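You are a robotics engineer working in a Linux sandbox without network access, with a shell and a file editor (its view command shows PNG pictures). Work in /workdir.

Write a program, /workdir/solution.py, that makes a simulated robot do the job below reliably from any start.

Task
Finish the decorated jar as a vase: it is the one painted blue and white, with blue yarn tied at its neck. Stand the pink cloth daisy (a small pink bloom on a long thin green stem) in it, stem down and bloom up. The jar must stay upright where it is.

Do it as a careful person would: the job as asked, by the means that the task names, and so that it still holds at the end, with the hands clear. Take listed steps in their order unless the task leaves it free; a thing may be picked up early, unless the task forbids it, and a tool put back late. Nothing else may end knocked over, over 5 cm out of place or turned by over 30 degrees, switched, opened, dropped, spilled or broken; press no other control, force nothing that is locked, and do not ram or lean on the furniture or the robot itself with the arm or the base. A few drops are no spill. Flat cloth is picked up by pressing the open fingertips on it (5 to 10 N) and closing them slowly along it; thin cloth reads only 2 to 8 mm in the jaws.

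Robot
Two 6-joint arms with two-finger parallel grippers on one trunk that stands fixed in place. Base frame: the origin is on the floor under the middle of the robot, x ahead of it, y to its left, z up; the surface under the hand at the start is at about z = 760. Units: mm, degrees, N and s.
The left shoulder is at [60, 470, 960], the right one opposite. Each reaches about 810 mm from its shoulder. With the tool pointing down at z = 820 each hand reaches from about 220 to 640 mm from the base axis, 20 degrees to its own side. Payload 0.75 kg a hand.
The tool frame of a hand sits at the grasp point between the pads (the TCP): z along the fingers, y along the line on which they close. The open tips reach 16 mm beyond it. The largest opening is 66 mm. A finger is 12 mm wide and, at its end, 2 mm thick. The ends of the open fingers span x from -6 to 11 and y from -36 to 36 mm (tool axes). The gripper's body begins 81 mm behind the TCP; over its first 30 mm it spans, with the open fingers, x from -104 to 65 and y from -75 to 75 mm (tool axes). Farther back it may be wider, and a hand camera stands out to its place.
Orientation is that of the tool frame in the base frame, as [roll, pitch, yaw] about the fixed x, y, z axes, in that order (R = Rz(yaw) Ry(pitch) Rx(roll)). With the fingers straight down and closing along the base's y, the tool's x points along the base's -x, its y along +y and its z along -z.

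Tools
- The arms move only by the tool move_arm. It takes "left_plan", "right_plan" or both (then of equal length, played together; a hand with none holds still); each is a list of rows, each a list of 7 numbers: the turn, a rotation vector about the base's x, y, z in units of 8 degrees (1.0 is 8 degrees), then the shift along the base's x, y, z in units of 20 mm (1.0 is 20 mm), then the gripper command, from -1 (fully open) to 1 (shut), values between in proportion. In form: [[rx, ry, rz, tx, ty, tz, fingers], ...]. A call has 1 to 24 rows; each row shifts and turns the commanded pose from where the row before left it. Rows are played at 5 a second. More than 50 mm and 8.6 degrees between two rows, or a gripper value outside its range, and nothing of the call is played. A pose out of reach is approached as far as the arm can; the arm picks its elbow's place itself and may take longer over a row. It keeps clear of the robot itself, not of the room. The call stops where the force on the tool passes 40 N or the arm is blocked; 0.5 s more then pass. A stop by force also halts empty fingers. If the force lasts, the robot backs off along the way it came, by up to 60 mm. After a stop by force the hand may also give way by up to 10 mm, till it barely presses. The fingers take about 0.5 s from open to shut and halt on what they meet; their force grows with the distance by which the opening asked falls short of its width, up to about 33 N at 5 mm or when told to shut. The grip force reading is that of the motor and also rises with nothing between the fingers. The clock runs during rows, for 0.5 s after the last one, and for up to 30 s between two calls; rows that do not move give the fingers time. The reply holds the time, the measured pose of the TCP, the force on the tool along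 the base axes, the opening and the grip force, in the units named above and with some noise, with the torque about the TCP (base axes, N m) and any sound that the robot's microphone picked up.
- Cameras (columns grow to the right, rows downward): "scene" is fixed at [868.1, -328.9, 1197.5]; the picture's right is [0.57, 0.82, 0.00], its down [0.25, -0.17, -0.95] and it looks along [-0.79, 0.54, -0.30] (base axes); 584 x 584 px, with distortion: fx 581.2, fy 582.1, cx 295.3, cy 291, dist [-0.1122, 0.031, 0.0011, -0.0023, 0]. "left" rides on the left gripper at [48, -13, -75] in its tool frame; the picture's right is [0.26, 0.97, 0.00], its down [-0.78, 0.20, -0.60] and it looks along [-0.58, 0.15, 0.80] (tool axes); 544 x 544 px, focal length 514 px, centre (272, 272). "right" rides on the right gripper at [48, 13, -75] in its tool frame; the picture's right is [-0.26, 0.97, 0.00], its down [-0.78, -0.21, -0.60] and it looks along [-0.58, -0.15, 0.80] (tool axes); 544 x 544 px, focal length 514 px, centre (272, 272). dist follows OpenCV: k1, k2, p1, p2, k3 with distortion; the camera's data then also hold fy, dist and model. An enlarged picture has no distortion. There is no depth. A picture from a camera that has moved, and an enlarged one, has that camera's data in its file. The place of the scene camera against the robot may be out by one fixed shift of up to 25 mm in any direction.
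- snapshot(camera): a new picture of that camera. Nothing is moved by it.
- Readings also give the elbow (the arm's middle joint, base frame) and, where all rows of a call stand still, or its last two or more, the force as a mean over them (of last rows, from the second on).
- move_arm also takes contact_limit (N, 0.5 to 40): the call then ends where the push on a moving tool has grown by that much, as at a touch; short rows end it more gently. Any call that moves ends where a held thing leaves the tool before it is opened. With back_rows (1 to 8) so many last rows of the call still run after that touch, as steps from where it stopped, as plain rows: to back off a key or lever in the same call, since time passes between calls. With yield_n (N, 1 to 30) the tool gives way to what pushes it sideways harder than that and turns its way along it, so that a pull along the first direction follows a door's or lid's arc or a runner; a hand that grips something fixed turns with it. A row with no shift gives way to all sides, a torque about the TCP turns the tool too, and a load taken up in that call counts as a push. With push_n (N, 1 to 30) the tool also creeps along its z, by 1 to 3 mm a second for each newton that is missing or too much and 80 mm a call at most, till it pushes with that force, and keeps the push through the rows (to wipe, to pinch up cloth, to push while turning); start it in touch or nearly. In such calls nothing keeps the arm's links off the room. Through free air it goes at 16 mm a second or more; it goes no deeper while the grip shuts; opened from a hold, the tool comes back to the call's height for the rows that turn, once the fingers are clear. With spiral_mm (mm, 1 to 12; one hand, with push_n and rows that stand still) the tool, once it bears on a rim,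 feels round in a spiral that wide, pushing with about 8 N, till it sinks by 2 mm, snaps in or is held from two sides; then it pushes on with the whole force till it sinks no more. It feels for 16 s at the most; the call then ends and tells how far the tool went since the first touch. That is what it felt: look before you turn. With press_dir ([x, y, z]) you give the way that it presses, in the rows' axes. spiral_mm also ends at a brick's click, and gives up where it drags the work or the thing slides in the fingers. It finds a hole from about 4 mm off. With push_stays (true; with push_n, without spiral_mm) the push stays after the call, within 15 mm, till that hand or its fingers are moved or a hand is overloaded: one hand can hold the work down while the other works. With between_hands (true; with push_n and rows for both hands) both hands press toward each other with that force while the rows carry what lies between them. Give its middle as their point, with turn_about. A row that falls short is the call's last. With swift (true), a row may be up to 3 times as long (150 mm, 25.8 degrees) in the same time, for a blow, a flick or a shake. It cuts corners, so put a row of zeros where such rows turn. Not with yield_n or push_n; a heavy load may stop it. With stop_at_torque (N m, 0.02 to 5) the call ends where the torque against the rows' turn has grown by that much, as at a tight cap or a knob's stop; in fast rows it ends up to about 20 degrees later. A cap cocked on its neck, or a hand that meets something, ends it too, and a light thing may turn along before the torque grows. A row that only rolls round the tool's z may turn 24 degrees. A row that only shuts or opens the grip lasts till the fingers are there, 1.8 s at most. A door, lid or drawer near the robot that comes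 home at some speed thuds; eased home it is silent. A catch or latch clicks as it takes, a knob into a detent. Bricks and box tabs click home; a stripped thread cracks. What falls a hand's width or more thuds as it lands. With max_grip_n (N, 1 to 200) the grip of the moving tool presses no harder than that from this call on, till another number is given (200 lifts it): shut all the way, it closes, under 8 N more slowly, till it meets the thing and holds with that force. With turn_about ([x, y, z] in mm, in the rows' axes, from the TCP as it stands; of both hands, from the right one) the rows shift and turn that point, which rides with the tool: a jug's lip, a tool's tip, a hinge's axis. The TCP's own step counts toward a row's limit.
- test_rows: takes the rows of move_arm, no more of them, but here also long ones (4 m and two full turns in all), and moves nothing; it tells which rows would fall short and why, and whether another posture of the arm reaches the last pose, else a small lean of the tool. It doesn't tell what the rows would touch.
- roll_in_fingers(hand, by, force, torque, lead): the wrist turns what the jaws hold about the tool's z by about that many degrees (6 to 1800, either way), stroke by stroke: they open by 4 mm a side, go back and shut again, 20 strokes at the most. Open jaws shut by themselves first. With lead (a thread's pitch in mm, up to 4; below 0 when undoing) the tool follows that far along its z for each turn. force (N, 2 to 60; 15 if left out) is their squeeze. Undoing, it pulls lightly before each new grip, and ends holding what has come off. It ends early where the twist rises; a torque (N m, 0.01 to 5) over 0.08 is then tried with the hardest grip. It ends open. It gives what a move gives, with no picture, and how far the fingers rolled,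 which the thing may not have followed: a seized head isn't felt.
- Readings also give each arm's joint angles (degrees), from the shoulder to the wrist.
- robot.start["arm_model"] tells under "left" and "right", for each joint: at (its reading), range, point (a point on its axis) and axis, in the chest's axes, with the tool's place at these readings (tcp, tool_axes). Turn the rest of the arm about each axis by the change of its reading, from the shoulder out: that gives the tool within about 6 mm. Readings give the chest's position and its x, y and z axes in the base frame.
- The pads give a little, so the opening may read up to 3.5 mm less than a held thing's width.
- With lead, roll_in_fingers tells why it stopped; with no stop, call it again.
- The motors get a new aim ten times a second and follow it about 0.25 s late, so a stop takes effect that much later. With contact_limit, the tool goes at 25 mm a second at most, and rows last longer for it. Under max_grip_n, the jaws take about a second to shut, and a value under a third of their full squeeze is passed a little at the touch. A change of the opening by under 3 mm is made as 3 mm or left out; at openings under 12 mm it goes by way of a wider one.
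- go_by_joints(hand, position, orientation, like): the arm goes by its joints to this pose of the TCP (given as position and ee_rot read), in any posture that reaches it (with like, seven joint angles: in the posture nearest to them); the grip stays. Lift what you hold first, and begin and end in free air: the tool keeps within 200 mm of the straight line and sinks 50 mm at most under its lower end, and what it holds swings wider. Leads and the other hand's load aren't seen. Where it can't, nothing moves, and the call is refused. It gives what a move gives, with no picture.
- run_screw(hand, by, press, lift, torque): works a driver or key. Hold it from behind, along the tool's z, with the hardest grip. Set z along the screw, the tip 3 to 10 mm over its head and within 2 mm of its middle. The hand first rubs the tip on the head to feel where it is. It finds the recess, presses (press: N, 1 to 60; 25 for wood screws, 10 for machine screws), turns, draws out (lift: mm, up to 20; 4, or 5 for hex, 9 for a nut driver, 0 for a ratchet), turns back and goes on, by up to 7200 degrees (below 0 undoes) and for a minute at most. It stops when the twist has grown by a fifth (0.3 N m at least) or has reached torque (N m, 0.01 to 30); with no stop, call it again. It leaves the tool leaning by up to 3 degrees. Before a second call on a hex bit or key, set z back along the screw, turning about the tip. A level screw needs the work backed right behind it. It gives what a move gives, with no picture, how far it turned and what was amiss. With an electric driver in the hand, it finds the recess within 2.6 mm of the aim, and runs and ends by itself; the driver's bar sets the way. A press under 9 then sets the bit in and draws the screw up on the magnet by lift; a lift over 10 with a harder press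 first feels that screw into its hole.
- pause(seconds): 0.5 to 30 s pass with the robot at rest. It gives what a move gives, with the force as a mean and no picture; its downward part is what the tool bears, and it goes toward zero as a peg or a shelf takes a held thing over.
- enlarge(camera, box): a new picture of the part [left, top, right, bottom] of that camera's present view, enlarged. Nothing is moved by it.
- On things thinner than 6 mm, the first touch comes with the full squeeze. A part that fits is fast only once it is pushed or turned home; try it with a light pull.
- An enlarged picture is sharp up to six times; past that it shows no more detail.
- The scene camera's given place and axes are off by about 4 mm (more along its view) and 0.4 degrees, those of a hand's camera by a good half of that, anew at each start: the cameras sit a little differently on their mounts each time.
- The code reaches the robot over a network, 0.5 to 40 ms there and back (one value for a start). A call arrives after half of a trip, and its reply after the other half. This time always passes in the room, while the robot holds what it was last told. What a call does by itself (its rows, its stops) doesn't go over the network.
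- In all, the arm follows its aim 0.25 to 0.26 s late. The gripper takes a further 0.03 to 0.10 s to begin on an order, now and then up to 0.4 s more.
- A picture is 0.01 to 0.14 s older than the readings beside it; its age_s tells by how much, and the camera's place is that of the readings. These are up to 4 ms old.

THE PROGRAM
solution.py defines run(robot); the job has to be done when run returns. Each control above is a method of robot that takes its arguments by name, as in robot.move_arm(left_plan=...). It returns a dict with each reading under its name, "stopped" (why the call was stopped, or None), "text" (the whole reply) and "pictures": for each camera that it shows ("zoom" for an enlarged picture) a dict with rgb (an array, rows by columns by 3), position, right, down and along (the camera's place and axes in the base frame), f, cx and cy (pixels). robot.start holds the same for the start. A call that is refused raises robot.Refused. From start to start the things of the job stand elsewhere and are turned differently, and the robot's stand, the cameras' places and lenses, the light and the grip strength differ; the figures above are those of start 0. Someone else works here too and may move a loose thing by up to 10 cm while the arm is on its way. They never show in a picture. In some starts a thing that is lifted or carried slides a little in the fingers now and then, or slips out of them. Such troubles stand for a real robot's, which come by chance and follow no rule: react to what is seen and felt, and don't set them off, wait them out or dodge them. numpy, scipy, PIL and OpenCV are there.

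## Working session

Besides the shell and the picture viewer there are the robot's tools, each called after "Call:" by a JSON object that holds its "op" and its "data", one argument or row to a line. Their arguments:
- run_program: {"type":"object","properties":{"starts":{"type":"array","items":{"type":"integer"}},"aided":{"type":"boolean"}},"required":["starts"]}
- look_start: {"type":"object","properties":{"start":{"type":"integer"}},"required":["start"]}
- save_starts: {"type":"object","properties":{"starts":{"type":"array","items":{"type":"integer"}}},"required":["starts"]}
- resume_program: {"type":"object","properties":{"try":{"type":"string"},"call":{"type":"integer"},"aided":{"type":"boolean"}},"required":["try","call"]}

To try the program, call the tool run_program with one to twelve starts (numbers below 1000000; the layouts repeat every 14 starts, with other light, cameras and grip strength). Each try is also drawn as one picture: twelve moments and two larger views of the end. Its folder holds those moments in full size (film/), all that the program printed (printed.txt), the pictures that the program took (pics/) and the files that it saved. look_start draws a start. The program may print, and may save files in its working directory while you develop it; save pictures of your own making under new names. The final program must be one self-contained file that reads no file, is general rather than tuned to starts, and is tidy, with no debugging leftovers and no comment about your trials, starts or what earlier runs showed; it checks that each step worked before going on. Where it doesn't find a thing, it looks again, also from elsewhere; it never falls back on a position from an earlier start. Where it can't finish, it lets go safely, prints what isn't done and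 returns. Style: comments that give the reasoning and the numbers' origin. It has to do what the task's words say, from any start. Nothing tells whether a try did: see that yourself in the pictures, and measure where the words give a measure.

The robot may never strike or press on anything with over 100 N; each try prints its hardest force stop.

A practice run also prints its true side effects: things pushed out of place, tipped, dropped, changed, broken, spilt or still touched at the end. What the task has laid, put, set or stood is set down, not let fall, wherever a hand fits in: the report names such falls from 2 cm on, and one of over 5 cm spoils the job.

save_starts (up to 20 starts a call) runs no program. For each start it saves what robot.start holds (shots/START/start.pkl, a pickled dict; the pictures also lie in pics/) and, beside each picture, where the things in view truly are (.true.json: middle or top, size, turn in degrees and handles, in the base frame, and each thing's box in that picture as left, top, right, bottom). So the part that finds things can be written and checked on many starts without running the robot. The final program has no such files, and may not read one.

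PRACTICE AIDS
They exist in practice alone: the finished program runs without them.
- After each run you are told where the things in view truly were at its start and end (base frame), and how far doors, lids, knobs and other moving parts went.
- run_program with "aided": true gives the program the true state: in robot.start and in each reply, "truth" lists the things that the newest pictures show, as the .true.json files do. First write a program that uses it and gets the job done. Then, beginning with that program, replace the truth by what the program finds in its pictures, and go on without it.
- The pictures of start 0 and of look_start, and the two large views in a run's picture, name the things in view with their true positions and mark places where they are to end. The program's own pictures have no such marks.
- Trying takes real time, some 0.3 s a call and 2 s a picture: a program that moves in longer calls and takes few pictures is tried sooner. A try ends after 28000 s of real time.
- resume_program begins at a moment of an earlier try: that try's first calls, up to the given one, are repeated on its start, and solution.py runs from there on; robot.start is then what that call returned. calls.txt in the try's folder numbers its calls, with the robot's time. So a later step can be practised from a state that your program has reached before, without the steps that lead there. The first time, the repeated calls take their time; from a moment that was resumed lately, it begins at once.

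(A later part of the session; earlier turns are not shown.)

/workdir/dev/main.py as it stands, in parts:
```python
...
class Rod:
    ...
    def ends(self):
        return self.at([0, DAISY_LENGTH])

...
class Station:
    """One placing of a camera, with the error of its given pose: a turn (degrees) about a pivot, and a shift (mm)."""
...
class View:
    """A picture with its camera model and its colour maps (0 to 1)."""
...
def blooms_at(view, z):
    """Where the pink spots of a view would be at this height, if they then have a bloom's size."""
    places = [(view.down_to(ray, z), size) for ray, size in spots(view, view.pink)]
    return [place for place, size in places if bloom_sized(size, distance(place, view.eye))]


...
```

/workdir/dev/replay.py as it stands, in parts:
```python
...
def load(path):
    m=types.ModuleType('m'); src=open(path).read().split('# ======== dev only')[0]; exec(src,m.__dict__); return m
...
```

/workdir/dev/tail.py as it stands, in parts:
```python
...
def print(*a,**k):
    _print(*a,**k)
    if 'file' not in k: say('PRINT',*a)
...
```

View /workdir/runs/063_start1120/film.png

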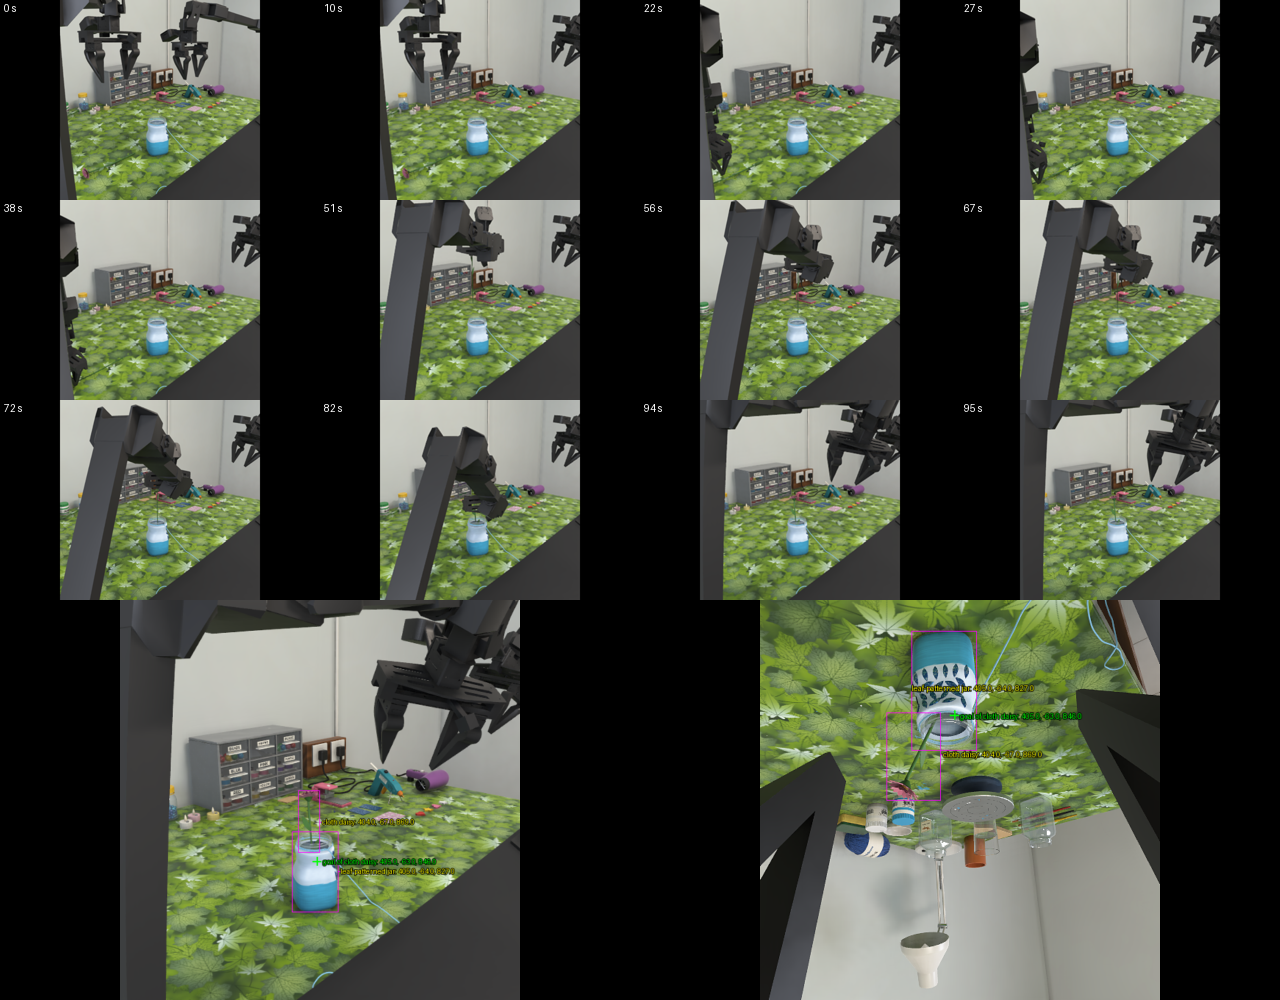

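Call:
{"op": "run_program", "data": {
  "starts": [1132,1133,1134,1135,1136,1137,1138,1139,1140,1141,1142,1143]
}}

```text
start 1132: the program ran to its end; ended at 121 s after 140 calls; force stops 0; side effects: none; picture: runs/064_start1132/film.png
truly, at the start (base frame, mm): cloth daisy middle [361.0, 141.0, 775.0], turned -168.0 degrees; leaf-patterned jar middle [468.0, -87.0, 827.0], turned -109.0 degrees; length of yarn middle [401.0, 55.0, 732.0]
truly, at the end (base frame, mm): cloth daisy middle [474.0, -107.0, 859.0], turned -87.0 degrees; leaf-patterned jar middle [468.0, -87.0, 827.0], turned -109.0 degrees; length of yarn middle [401.0, 55.0, 732.0]; banding wheel head middle [680.0, 270.0, 814.0], turned to -0.0 degrees (shut 0.0, open 360.0)
truly, parts that move: banding wheel head turns from 0 (shut) to 360 (open) degrees: -0 at the start, -0 to -0 on the way, -0 at the end
The daisy stands in the jar.

start 1133: the program ran to its end; ended at 77 s after 82 calls; force stops 0; side effects: none; picture: runs/064_start1133/film.png
truly, at the start (base frame, mm): cloth daisy middle [427.0, -12.0, 781.0], turned 146.0 degrees; leaf-patterned jar middle [479.0, -318.0, 827.0], turned 106.0 degrees; length of yarn middle [618.0, -401.0, 767.0]; banding wheel head middle [630.0, 120.0, 814.0], turned to -0.0 degrees (shut 0.0, open 360.0)
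truly, at the end (base frame, mm): cloth daisy middle [459.0, -311.0, 859.0], turned 142.0 degrees; leaf-patterned jar middle [479.0, -318.0, 827.0], turned 106.0 degrees; length of yarn middle [618.0, -401.0, 767.0]
truly, parts that move: banding wheel head turns from 0 (shut) to 360 (open) degrees: -0 at the start, -0 to -0 on the way, -0 at the end
The daisy stands in the jar.

start 1134: the program ran to its end; ended at 95 s after 103 calls; force stops 0; side effects: none; picture: runs/064_start1134/film.png
truly, at the start (base frame, mm): cloth daisy middle [455.0, 115.0, 781.0], turned 91.0 degrees; leaf-patterned jar middle [405.0, -64.0, 827.0], turned -32.0 degrees; banding wheel head middle [630.0, 320.0, 814.0], turned to -0.0 degrees (shut 0.0, open 360.0)
truly, at the end (base frame, mm): cloth daisy middle [404.0, -68.0, 869.0], turned -31.0 degrees; leaf-patterned jar middle [405.0, -64.0, 827.0], turned -32.0 degrees
truly, parts that move: banding wheel head turns from 0 (shut) to 360 (open) degrees: -0 at the start, -0 to -0 on the way, -0 at the end
Trouble: the daisy is no longer where it was seen
The daisy stands in the jar.

start 1135: the program ran to its end; ended at 75 s after 82 calls; force stops 0; side effects: none; picture: runs/064_start1135/film.png
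truly, at the start (base frame, mm): cloth daisy middle [405.0, 232.0, 781.0], turned -93.0 degrees; leaf-patterned jar middle [536.0, -87.0, 827.0], turned 67.0 degrees
truly, at the end (base frame, mm): cloth daisy middle [532.0, -87.0, 868.0], turned -78.0 degrees; leaf-patterned jar middle [536.0, -87.0, 827.0], turned 67.0 degrees; length of yarn middle [592.0, -238.0, 767.0]; banding wheel head middle [630.0, 320.0, 814.0], turned to -0.0 degrees (shut 0.0, open 360.0); banding wheel middle [630.0, 320.0, 781.0], turned -90.0 degrees
truly, parts that move: banding wheel head turns from 0 (shut) to 360 (open) degrees: -0 at the start, -0 to -0 on the way, -0 at the end
The daisy stands in the jar.

start 1136: the program ran to its end; ended at 91 s after 102 calls; force stops 0; side effects: none; picture: runs/064_start1136/film.png
truly, at the start (base frame, mm): cloth daisy middle [216.0, -702.0, 781.0], turned -162.0 degrees; leaf-patterned jar middle [34.0, -927.0, 827.0], turned 44.0 degrees
truly, at the end (base frame, mm): cloth daisy middle [35.0, -937.0, 868.0], turned -166.0 degrees; leaf-patterned jar middle [34.0, -927.0, 827.0], turned 44.0 degrees; length of yarn middle [26.0, -1088.0, 767.0]; banding wheel head middle [420.0, -1030.0, 814.0], turned to -0.0 degrees (shut 0.0, open 360.0); banding wheel middle [420.0, -1030.0, 781.0], turned 180.0 degrees; blue paint pot lid middle [345.0, -1205.0, 818.0], turned -170.0 degrees
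truly, parts that move: banding wheel head turns from 0 (shut) to 360 (open) degrees: -0 at the start, -0 to -0 on the way, -0 at the end
Trouble: the daisy is no longer where it was seen
The daisy stands in the jar.

start 1137: the program ran to its end; ended at 76 s after 82 calls; force stops 0; side effects: none; picture: runs/064_start1137/film.png
truly, at the start (base frame, mm): cloth daisy middle [390.0, 196.0, 780.0], turned -137.0 degrees; leaf-patterned jar middle [545.0, 79.0, 827.0], turned 99.0 degrees; length of yarn middle [465.0, 102.0, 767.0]
truly, at the end (base frame, mm): cloth daisy middle [541.0, 77.0, 870.0], turned -87.0 degrees; leaf-patterned jar middle [545.0, 79.0, 827.0], turned 99.0 degrees; length of yarn middle [465.0, 102.0, 767.0]; banding wheel head middle [630.0, 520.0, 814.0], turned to -0.0 degrees (shut 0.0, open 360.0)
truly, parts that move: white tea light button slides from 0 (shut) to 2 (open) mm: -0 at the start, -0 to -0 on the way, -0 at the end; banding wheel head turns from 0 (shut) to 360 (open) degrees: -0 at the start, -0 to -0 on the way, -0 at the end
The daisy stands in the jar.

start 1138: the program ran to its end; ended at 76 s after 91 calls; force stops 0; side effects: none; picture: runs/064_start1138/film.png
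truly, at the start (base frame, mm): cloth daisy middle [406.0, 242.0, 781.0], turned -35.0 degrees; leaf-patterned jar middle [411.0, -44.0, 827.0], turned 176.0 degrees; length of yarn middle [536.0, 59.0, 767.0]; banding wheel head middle [680.0, 370.0, 814.0], turned to -0.0 degrees (shut 0.0, open 360.0)
truly, at the end (base frame, mm): cloth daisy middle [417.0, -46.0, 869.0], turned -83.0 degrees; leaf-patterned jar middle [411.0, -44.0, 827.0], turned 176.0 degrees; length of yarn middle [536.0, 59.0, 767.0]
truly, parts that move: banding wheel head turns from 0 (shut) to 360 (open) degrees: -0 at the start, -0 to -0 on the way, -0 at the end
The daisy stands in the jar.

start 1139: the program ran to its end; ended at 77 s after 79 calls; force stops 0; side effects: none; picture: runs/064_start1139/film.png
truly, at the start (base frame, mm): cloth daisy middle [377.0, 164.0, 781.0], turned -150.0 degrees; leaf-patterned jar middle [488.0, -59.0, 827.0], turned -97.0 degrees; length of yarn middle [396.0, 74.0, 752.0]
truly, at the end (base frame, mm): cloth daisy middle [490.0, -58.0, 869.0], turned -80.0 degrees; leaf-patterned jar middle [488.0, -59.0, 827.0], turned -97.0 degrees; length of yarn middle [396.0, 74.0, 752.0]; banding wheel head middle [630.0, 320.0, 814.0], turned to -0.0 degrees (shut 0.0, open 360.0); banding wheel middle [630.0, 320.0, 781.0], turned -90.0 degrees
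truly, parts that move: banding wheel head turns from 0 (shut) to 360 (open) degrees: -0 at the start, -0 to -0 on the way, -0 at the end
The daisy stands in the jar.

start 1140: the program ran to its end; ended at 75 s after 99 calls; force stops 0; side effects: none; picture: runs/064_start1140/film.png
truly, at the start (base frame, mm): cloth daisy middle [498.0, 105.0, 781.0], turned 75.0 degrees; leaf-patterned jar middle [458.0, -85.0, 827.0], turned 63.0 degrees
truly, at the end (base frame, mm): cloth daisy middle [468.0, -103.0, 859.0], turned -48.0 degrees; leaf-patterned jar middle [458.0, -85.0, 827.0], turned 63.0 degrees; length of yarn middle [487.0, -241.0, 708.0]
truly, parts that move: banding wheel head turns from 0 (shut) to 360 (open) degrees: -0 at the start, -0 to -0 on the way, -0 at the end
Trouble: the daisy is no longer where it was seen
The daisy stands in the jar.

start 1141: the program ran to its end; ended at 72 s after 77 calls; force stops 0; side effects: none; picture: runs/064_start1141/film.png
truly, at the start (base frame, mm): cloth daisy middle [419.0, 75.0, 781.0], turned 98.0 degrees; leaf-patterned jar middle [443.0, -114.0, 827.0], turned 1.0 degrees; length of yarn middle [327.0, -226.0, 767.0]
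truly, at the end (base frame, mm): cloth daisy middle [442.0, -113.0, 869.0], turned -28.0 degrees; leaf-patterned jar middle [443.0, -114.0, 827.0], turned 1.0 degrees; length of yarn middle [327.0, -226.0, 767.0]
truly, parts that move: banding wheel head turns from 0 (shut) to 360 (open) degrees: -0 at the start, -0 to -0 on the way, -0 at the end
The daisy stands in the jar.

start 1142: the program ran to its end; ended at 69 s after 77 calls; force stops 0; side effects: none; picture: runs/064_start1142/film.png
truly, at the start (base frame, mm): cloth daisy middle [459.0, 78.0, 781.0], turned 7.0 degrees; leaf-patterned jar middle [489.0, -51.0, 827.0], turned 152.0 degrees
truly, at the end (base frame, mm): cloth daisy middle [488.0, -57.0, 869.0], turned -29.0 degrees; leaf-patterned jar middle [489.0, -51.0, 827.0], turned 152.0 degrees; length of yarn middle [618.0, -169.0, 768.0]
truly, parts that move: banding wheel head turns from 0 (shut) to 360 (open) degrees: -0 at the start, -0 to -0 on the way, -0 at the end
The daisy stands in the jar.

start 1143: the program ran to its end; ended at 73 s after 80 calls; force stops 0; side effects: none; picture: runs/064_start1143/film.png
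truly, at the start (base frame, mm): cloth daisy middle [333.0, 88.0, 781.0], turned -72.0 degrees; leaf-patterned jar middle [460.0, -29.0, 827.0], turned -79.0 degrees; length of yarn middle [324.0, 65.0, 763.0]
truly, at the end (base frame, mm): cloth daisy middle [461.0, -26.0, 868.0], turned -23.0 degrees; leaf-patterned jar middle [460.0, -29.0, 827.0], turned -79.0 degrees; length of yarn middle [324.0, 65.0, 763.0]
truly, parts that move: banding wheel head turns from 0 (shut) to 360 (open) degrees: -0 at the start, -0 to -0 on the way, -0 at the end
The daisy stands in the jar.
```

Call:
{"op": "run_program", "data": {
  "starts": [1144,1145,1146,1147,1148,1149,1150,1151,1152,1153,1154,1155]
}}

```text
start 1144: the program ran to its end; ended at 72 s after 79 calls; force stops 0; side effects: none; picture: runs/065_start1144/film.png
truly, at the start (base frame, mm): cloth daisy middle [370.0, 247.0, 781.0], turned -93.0 degrees; leaf-patterned jar middle [472.0, -84.0, 827.0], turned -82.0 degrees; length of yarn middle [358.0, 28.0, 710.0]
truly, at the end (base frame, mm): cloth daisy middle [474.0, -87.0, 869.0], turned -6.0 degrees; leaf-patterned jar middle [472.0, -84.0, 827.0], turned -82.0 degrees; length of yarn middle [358.0, 28.0, 710.0]
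truly, parts that move: banding wheel head turns from 0 (shut) to 360 (open) degrees: -0 at the start, -0 to -0 on the way, -0 at the end
The daisy stands in the jar.

start 1145: the program ran to its end; ended at 78 s after 89 calls; force stops 0; side effects: none; picture: runs/065_start1145/film.png
truly, at the start (base frame, mm): cloth daisy middle [443.0, 162.0, 781.0], turned -106.0 degrees; leaf-patterned jar middle [503.0, -88.0, 827.0], turned -121.0 degrees; length of yarn middle [468.0, 69.0, 762.0]
truly, at the end (base frame, mm): cloth daisy middle [501.0, -89.0, 868.0], turned -67.0 degrees; leaf-patterned jar middle [503.0, -88.0, 827.0], turned -121.0 degrees; length of yarn middle [468.0, 69.0, 762.0]; banding wheel head middle [680.0, 270.0, 814.0], turned to -0.0 degrees (shut 0.0, open 360.0); banding wheel middle [680.0, 270.0, 781.0], turned -90.0 degrees
truly, parts that move: banding wheel head turns from 0 (shut) to 360 (open) degrees: -0 at the start, -0 to -0 on the way, -0 at the end
The daisy stands in the jar.

start 1146: the program ran to its end; ended at 111 s after 123 calls; force stops 0; side effects: none; picture: runs/065_start1146/film.png
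truly, at the start (base frame, mm): cloth daisy middle [361.0, 141.0, 775.0], turned -168.0 degrees; leaf-patterned jar middle [468.0, -87.0, 827.0], turned -109.0 degrees; length of yarn middle [401.0, 55.0, 732.0]
truly, at the end (base frame, mm): cloth daisy middle [470.0, -85.0, 869.0], turned -78.0 degrees; leaf-patterned jar middle [468.0, -87.0, 827.0], turned -109.0 degrees; length of yarn middle [402.0, 55.0, 732.0]; banding wheel head middle [680.0, 270.0, 814.0], turned to -0.0 degrees (shut 0.0, open 360.0)
truly, parts that move: banding wheel head turns from 0 (shut) to 360 (open) degrees: -0 at the start, -0 to -0 on the way, -0 at the end
The daisy stands in the jar.

start 1147: the program ran to its end; ended at 77 s after 87 calls; force stops 0; side effects: none; picture: runs/065_start1147/film.png
truly, at the start (base frame, mm): cloth daisy middle [427.0, -12.0, 781.0], turned 146.0 degrees; leaf-patterned jar middle [479.0, -318.0, 827.0], turned 106.0 degrees; length of yarn middle [618.0, -401.0, 767.0]; banding wheel head middle [630.0, 120.0, 814.0], turned to -0.0 degrees (shut 0.0, open 360.0)
truly, at the end (base frame, mm): cloth daisy middle [483.0, -317.0, 869.0], turned 93.0 degrees; leaf-patterned jar middle [479.0, -318.0, 827.0], turned 106.0 degrees; length of yarn middle [618.0, -401.0, 767.0]
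truly, parts that move: banding wheel head turns from 0 (shut) to 360 (open) degrees: -0 at the start, -0 to -0 on the way, -0 at the end
The daisy stands in the jar.

start 1148: the program ran to its end; ended at 91 s after 98 calls; force stops 0; side effects: none; picture: runs/065_start1148/film.png
truly, at the start (base frame, mm): cloth daisy middle [455.0, 115.0, 781.0], turned 91.0 degrees; leaf-patterned jar middle [405.0, -64.0, 827.0], turned -32.0 degrees; banding wheel head middle [630.0, 320.0, 814.0], turned to -0.0 degrees (shut 0.0, open 360.0)
truly, at the end (base frame, mm): cloth daisy middle [404.0, -67.0, 869.0], turned -29.0 degrees; leaf-patterned jar middle [405.0, -64.0, 827.0], turned -32.0 degrees
truly, parts that move: banding wheel head turns from 0 (shut) to 360 (open) degrees: -0 at the start, -0 to -0 on the way, -0 at the end
Trouble: the daisy is no longer where it was seen
The daisy stands in the jar.

start 1149: the program ran to its end; ended at 75 s after 80 calls; force stops 0; side effects: none; picture: runs/065_start1149/film.png
truly, at the start (base frame, mm): cloth daisy middle [405.0, 232.0, 781.0], turned -93.0 degrees; leaf-patterned jar middle [536.0, -87.0, 827.0], turned 67.0 degrees
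truly, at the end (base frame, mm): cloth daisy middle [531.0, -90.0, 867.0], turned -61.0 degrees; leaf-patterned jar middle [536.0, -87.0, 827.0], turned 67.0 degrees; length of yarn middle [592.0, -238.0, 767.0]; banding wheel head middle [630.0, 320.0, 814.0], turned to -0.0 degrees (shut 0.0, open 360.0); banding wheel middle [630.0, 320.0, 781.0], turned -90.0 degrees
truly, parts that move: banding wheel head turns from 0 (shut) to 360 (open) degrees: -0 at the start, -0 to -0 on the way, -0 at the end
The daisy stands in the jar.

start 1150: the program ran to its end; ended at 78 s after 76 calls; force stops 0; side effects: none; picture: runs/065_start1150/film.png
truly, at the start (base frame, mm): cloth daisy middle [216.0, -702.0, 781.0], turned -162.0 degrees; leaf-patterned jar middle [34.0, -927.0, 827.0], turned 44.0 degrees
truly, at the end (base frame, mm): cloth daisy middle [33.0, -922.0, 868.0], turned 171.0 degrees; leaf-patterned jar middle [34.0, -927.0, 827.0], turned 44.0 degrees; length of yarn middle [27.0, -1088.0, 767.0]; banding wheel head middle [420.0, -1030.0, 814.0], turned to -0.0 degrees (shut 0.0, open 360.0); banding wheel middle [420.0, -1030.0, 781.0], turned -180.0 degrees
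truly, parts that move: banding wheel head turns from 0 (shut) to 360 (open) degrees: -0 at the start, -0 to -0 on the way, -0 at the end
The daisy stands in the jar.

start 1151: the program ran to its end; ended at 79 s after 94 calls; force stops 0; side effects: none; picture: runs/065_start1151/film.png
truly, at the start (base frame, mm): cloth daisy middle [390.0, 196.0, 780.0], turned -137.0 degrees; leaf-patterned jar middle [545.0, 79.0, 827.0], turned 99.0 degrees; length of yarn middle [465.0, 102.0, 767.0]
truly, at the end (base frame, mm): cloth daisy middle [540.0, 76.0, 869.0], turned -83.0 degrees; leaf-patterned jar middle [545.0, 79.0, 827.0], turned 99.0 degrees; length of yarn middle [465.0, 102.0, 767.0]; banding wheel head middle [630.0, 520.0, 814.0], turned to -0.0 degrees (shut 0.0, open 360.0)
truly, parts that move: white tea light button slides from 0 (shut) to 2 (open) mm: -0 at the start, -0 to -0 on the way, -0 at the end; banding wheel head turns from 0 (shut) to 360 (open) degrees: -0 at the start, -0 to -0 on the way, -0 at the end
The daisy stands in the jar.

start 1152: the program ran to its end; ended at 78 s after 94 calls; force stops 0; side effects: none; picture: runs/065_start1152/film.png
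truly, at the start (base frame, mm): cloth daisy middle [406.0, 242.0, 781.0], turned -35.0 degrees; leaf-patterned jar middle [411.0, -44.0, 827.0], turned 176.0 degrees; length of yarn middle [536.0, 59.0, 767.0]
truly, at the end (base frame, mm): cloth daisy middle [412.0, -46.0, 869.0], turned -112.0 degrees; leaf-patterned jar middle [411.0, -44.0, 827.0], turned 176.0 degrees; length of yarn middle [536.0, 59.0, 767.0]
truly, parts that move: banding wheel head turns from 0 (shut) to 360 (open) degrees: -0 at the start, -0 to -0 on the way, -0 at the end
The daisy stands in the jar.

start 1153: the program ran to its end; ended at 73 s after 77 calls; force stops 0; side effects: none; picture: runs/065_start1153/film.png
truly, at the start (base frame, mm): cloth daisy middle [377.0, 164.0, 781.0], turned -150.0 degrees; leaf-patterned jar middle [488.0, -59.0, 827.0], turned -97.0 degrees; length of yarn middle [396.0, 74.0, 752.0]
truly, at the end (base frame, mm): cloth daisy middle [484.0, -60.0, 868.0], turned -67.0 degrees; leaf-patterned jar middle [488.0, -59.0, 827.0], turned -97.0 degrees; length of yarn middle [396.0, 74.0, 752.0]; banding wheel head middle [630.0, 320.0, 814.0], turned to -0.0 degrees (shut 0.0, open 360.0); banding wheel middle [630.0, 320.0, 781.0], turned -90.0 degrees
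truly, parts that move: banding wheel head turns from 0 (shut) to 360 (open) degrees: -0 at the start, -0 to -0 on the way, -0 at the end
The daisy stands in the jar.

start 1154: the program ran to its end; ended at 85 s after 104 calls; force stops 0; side effects: none; picture: runs/065_start1154/film.png
truly, at the start (base frame, mm): cloth daisy middle [498.0, 105.0, 781.0], turned 75.0 degrees; leaf-patterned jar middle [458.0, -85.0, 827.0], turned 63.0 degrees; length of yarn middle [487.0, -241.0, 708.0]
truly, at the end (base frame, mm): cloth daisy middle [460.0, -83.0, 869.0], turned -22.0 degrees; leaf-patterned jar middle [458.0, -85.0, 827.0], turned 63.0 degrees; length of yarn middle [487.0, -241.0, 708.0]
truly, parts that move: banding wheel head turns from 0 (shut) to 360 (open) degrees: -0 at the start, -0 to -0 on the way, -0 at the end
Trouble: the daisy is no longer where it was seen
The daisy stands in the jar.

start 1155: the program ran to its end; ended at 69 s after 75 calls; force stops 0; side effects: none; picture: runs/065_start1155/film.png
truly, at the start (base frame, mm): cloth daisy middle [419.0, 75.0, 781.0], turned 98.0 degrees; leaf-patterned jar middle [443.0, -114.0, 827.0], turned 1.0 degrees; length of yarn middle [327.0, -226.0, 767.0]
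truly, at the end (base frame, mm): cloth daisy middle [444.0, -112.0, 869.0], turned -25.0 degrees; leaf-patterned jar middle [443.0, -114.0, 827.0], turned 1.0 degrees; length of yarn middle [327.0, -226.0, 767.0]
truly, parts that move: banding wheel head turns from 0 (shut) to 360 (open) degrees: -0 at the start, -0 to -0 on the way, -0 at the end
The daisy stands in the jar.
```

```bash
cd /workdir && ls runs/065_start1154 runs/065_start1154/film && head -12 runs/065_start1154/calls.txt | cut -c1-220; echo ...; grep -il -E "left the tool|stopped|thud|slip|blocked" runs/06[345]_*/calls.txt runs/06[345]_*/printed.txt; echo "-- grep done"; grep -H Trouble runs/06[345]_*/printed.txt; cmp solution.py dev/main.py && md5sum solution.py
python3 - <<'E'
import glob
from PIL import Image, ImageDraw
runs=sorted(glob.glob('runs/06[345]_start*'))
W=6
out=Image.new('RGB',(W*260,6*260))
for i,r in enumerate(runs):
    f=sorted(glob.glob(r+'/film/*'))
    im=Image.open(r+'/film.png').convert('RGB').crop((120,600,520,1000)).resize((260,260))
    ImageDraw.Draw(im).text((3,3),r[-4:],fill=(255,255,0))
    out.paste(im,((i%W)*260,(i//W)*260))
out.save('tmp/ends.png'); print(len(runs))
E
```

```text
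runs/065_start1154:
calls.txt
film
film.png
pics
printed.txt
solution.py

runs/065_start1154/film:
00_0s.png
01_8s.png
02_14s.png
03_26s.png
04_33s.png
05_42s.png
06_50s.png
07_58s.png
08_63s.png
09_72s.png
10_83s.png
11_85s.png
1 1.6 s pause
2 1.6 s snapshot
3 1.9 s snapshot
4 2.3 s snapshot
5 3.0 s enlarge
6 3.8 s enlarge
7 8.4 s move_arm
8 12.8 s move_arm
9 13.8 s pause
10 13.8 s snapshot
11 14.3 s snapshot
12 14.6 s snapshot
...
-- grep done
runs/063_start1126/printed.txt:Trouble: the daisy is no longer where it was seen
runs/064_start1134/printed.txt:Trouble: the daisy is no longer where it was seen
runs/064_start1136/printed.txt:Trouble: the daisy is no longer where it was seen
runs/064_start1140/printed.txt:Trouble: the daisy is no longer where it was seen
runs/065_start1148/printed.txt:Trouble: the daisy is no longer where it was seen
runs/065_start1154/printed.txt:Trouble: the daisy is no longer where it was seen
73454961eaec89f9f39ab4421c53856b  solution.py
36
```

View /workdir/tmp/ends.png

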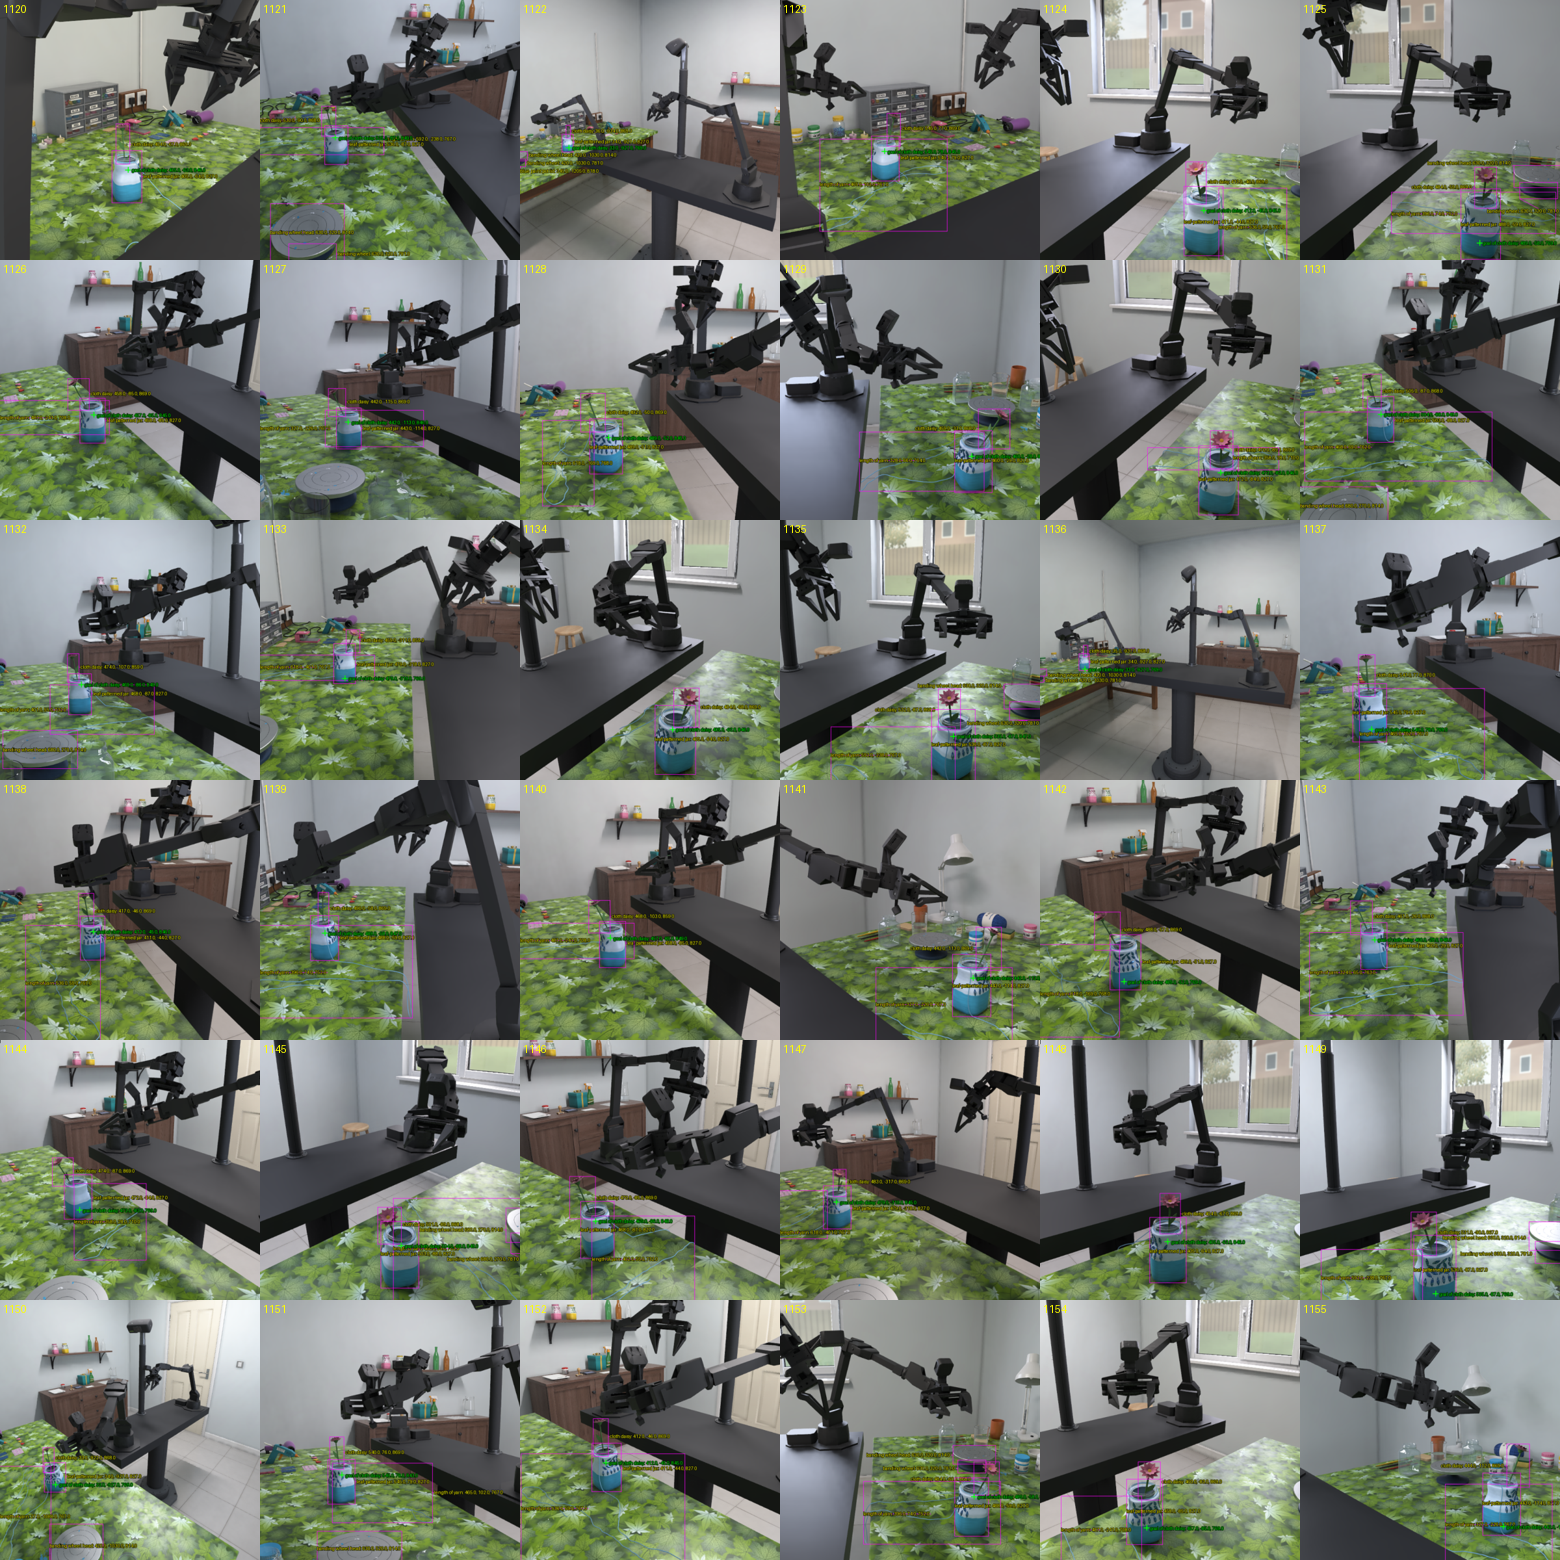

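```bash
cd /workdir && python3 - <<'E'
import glob,os
from PIL import Image, ImageDraw
runs=['063_start1126','064_start1134','064_start1136','064_start1140','065_start1148','065_start1154']
print(sorted(os.listdir('runs/'+runs[0]+'/pics'))[:40])
out=Image.new('RGB',(4*380,6*300))
for i,r in enumerate(runs):
    fs=sorted(glob.glob(f'runs/{r}/film/*'))[:4]
    for j,f in enumerate(fs):
        im=Image.open(f).convert('RGB'); w,h=im.size
        im=im.crop((0,int(h*.21),w,h)).resize((380,300))
        ImageDraw.Draw(im).text((3,3),r[-4:]+' '+os.path.basename(f),fill=(255,255,0))
        out.paste(im,(j*380,i*300))
out.save('tmp/moved.png')
E
```

```text
['000_left.json', '000_left.png', '000_right.json', '000_right.png', '000_scene.json', '000_scene.png', '002_scene.json', '002_scene.png', '003_left.json', '003_left.png', '004_right.json', '004_right.png', '005_zoom.json', '005_zoom.png', '006_zoom.json', '006_zoom.png', '007_zoom.json', '007_zoom.png', '013_scene.json', '013_scene.png', '014_left.json', '014_left.png', '015_right.json', '015_right.png', '016_zoom.json', '016_zoom.png', '017_zoom.json', '017_zoom.png', '019_scene.json', '019_scene.png', '020_left.json', '020_left.png', '021_right.json', '021_right.png', '022_zoom.json', '022_zoom.png', '023_zoom.json', '023_zoom.png', '024_zoom.json', '024_zoom.png']
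```

View /workdir/tmp/moved.png

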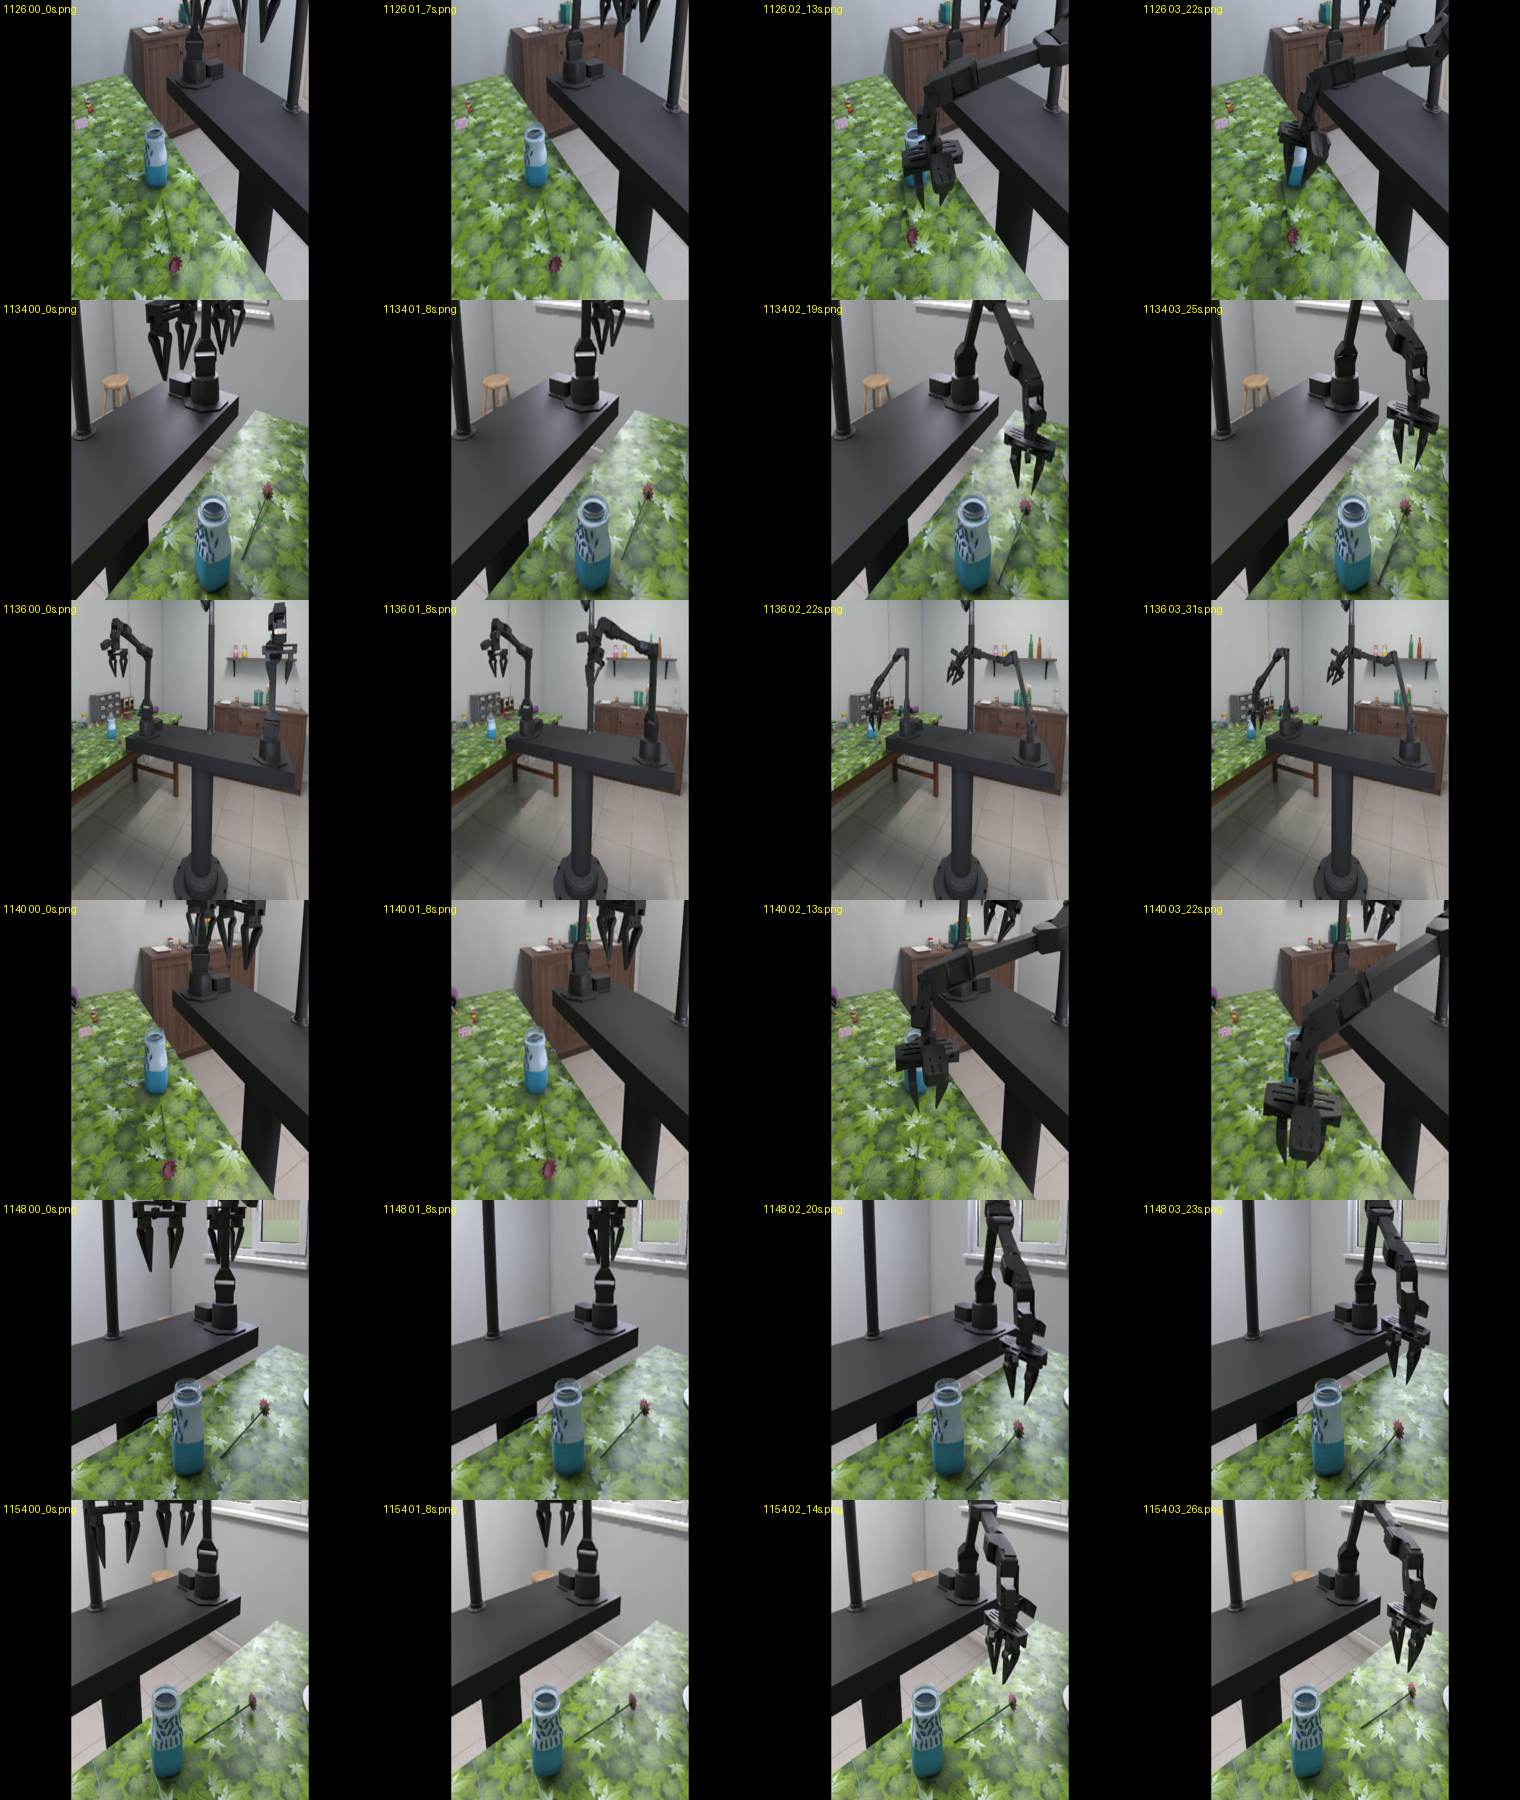

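```bash
cd /workdir && python3 - <<'E'
import glob,os,json,sys
import numpy as np
from PIL import Image
sys.path.insert(0,'dev')
import main as m
runs={'063_start1126':(498,105),'064_start1134':(455,115),'064_start1136':(216,-702),'064_start1140':(498,105),'065_start1148':(455,115),'065_start1154':(498,105)}
for r,c in runs.items():
    print(r)
    for f in sorted(glob.glob(f'runs/{r}/pics/*.png'))[:34]:
        if 'zoom' in f: continue
        d=json.load(open(f[:-4]+'.json')); d['rgb']=np.array(Image.open(f).convert('RGB'))
        try: v=m.View(d,m.Station('x',d['position']))
        except Exception as e: print(' ',f,e,list(d)); break
        b=[p[:2].round().tolist() for p in m.blooms_at(v,m.LYING_Z) if np.linalg.norm(p[:2]-c)<260]
        if b: print('  ',os.path.basename(f),b)
E
```

```text
063_start1126
   000_left.png [[539.0, 238.0]]
   000_scene.png [[513.0, 197.0]]
   002_scene.png [[513.0, 197.0]]
   003_left.png [[540.0, 238.0]]
   013_scene.png [[539.0, 100.0]]
   019_scene.png [[539.0, 100.0]]
   036_scene.png [[539.0, 100.0]]
   037_left.png [[560.0, 123.0]]
   045_scene.png [[539.0, 100.0]]
   046_left.png [[560.0, 121.0]]
064_start1134
   000_left.png [[458.0, 204.0]]
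   000_scene.png [[469.0, 255.0]]
   002_scene.png [[469.0, 255.0]]
   003_left.png [[457.0, 204.0]]
   011_scene.png [[469.0, 255.0]]
   012_left.png [[456.0, 217.0]]
   013_right.png [[477.0, 211.0]]
   022_scene.png [[483.0, 192.0]]
   023_left.png [[468.0, 162.0]]
   027_scene.png [[482.0, 192.0]]
   029_right.png [[489.0, 154.0]]
   036_scene.png [[482.0, 191.0]]
   037_left.png [[468.0, 157.0]]
   038_right.png [[487.0, 155.0]]
   046_scene.png [[482.0, 191.0]]
   047_left.png [[467.0, 161.0]]
   055_scene.png [[483.0, 189.0]]
   056_left.png [[467.0, 162.0]]
   068_left.png [[446.0, 250.0]]
064_start1136
   000_scene.png [[32.0, -794.0]]
   002_scene.png [[31.0, -795.0]]
   014_scene.png [[26.0, -800.0]]
   016_right.png [[110.0, -751.0]]
   022_right.png [[21.0, -754.0]]
   028_right.png [[22.0, -755.0]]
   038_right.png [[18.0, -754.0]]
   046_right.png [[16.0, -750.0]]
   053_right.png [[16.0, -749.0]]
064_start1140
   000_left.png [[546.0, 235.0]]
   000_scene.png [[526.0, 201.0]]
   002_scene.png [[525.0, 201.0]]
   003_left.png [[546.0, 235.0]]
   015_left.png [[607.0, 313.0]]
   021_left.png [[607.0, 313.0]]
   038_left.png [[604.0, 293.0]]
065_start1148
   000_left.png [[459.0, 208.0]]
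   000_scene.png [[448.0, 267.0]]
   002_scene.png [[448.0, 267.0]]
   003_left.png [[459.0, 208.0]]
   011_scene.png [[448.0, 267.0]]
   012_left.png [[453.0, 217.0]]
   013_right.png [[440.0, 182.0]]
   020_scene.png [[490.0, 168.0]]
   025_scene.png [[490.0, 168.0]]
   027_right.png [[474.0, 98.0]]
   034_scene.png [[490.0, 169.0]]
   035_left.png [[488.0, 128.0]]
   036_right.png [[475.0, 98.0]]
   044_scene.png [[475.0, 168.0], [499.0, 164.0]]
   045_left.png [[488.0, 132.0]]
   053_scene.png [[476.0, 175.0], [511.0, 143.0]]
   054_left.png [[489.0, 133.0]]
   066_scene.png [[407.0, 301.0]]
   067_left.png [[471.0, 207.0]]
065_start1154
   000_left.png [[562.0, 233.0]]
   000_scene.png [[514.0, 204.0]]
   002_scene.png [[513.0, 204.0]]
   003_left.png [[561.0, 233.0]]
   012_scene.png [[511.0, 206.0]]
   013_left.png [[535.0, 224.0]]
   014_right.png [[542.0, 239.0]]
   019_scene.png [[535.0, 291.0]]
   020_left.png [[563.0, 324.0]]
   024_scene.png [[535.0, 291.0]]
   025_left.png [[560.0, 318.0]]
   026_right.png [[562.0, 329.0]]
   032_scene.png [[535.0, 291.0]]
   033_left.png [[553.0, 308.0]]
   034_right.png [[563.0, 330.0]]
   042_scene.png [[544.0, 282.0]]
   043_left.png [[552.0, 306.0]]
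   049_left.png [[552.0, 305.0]]
```

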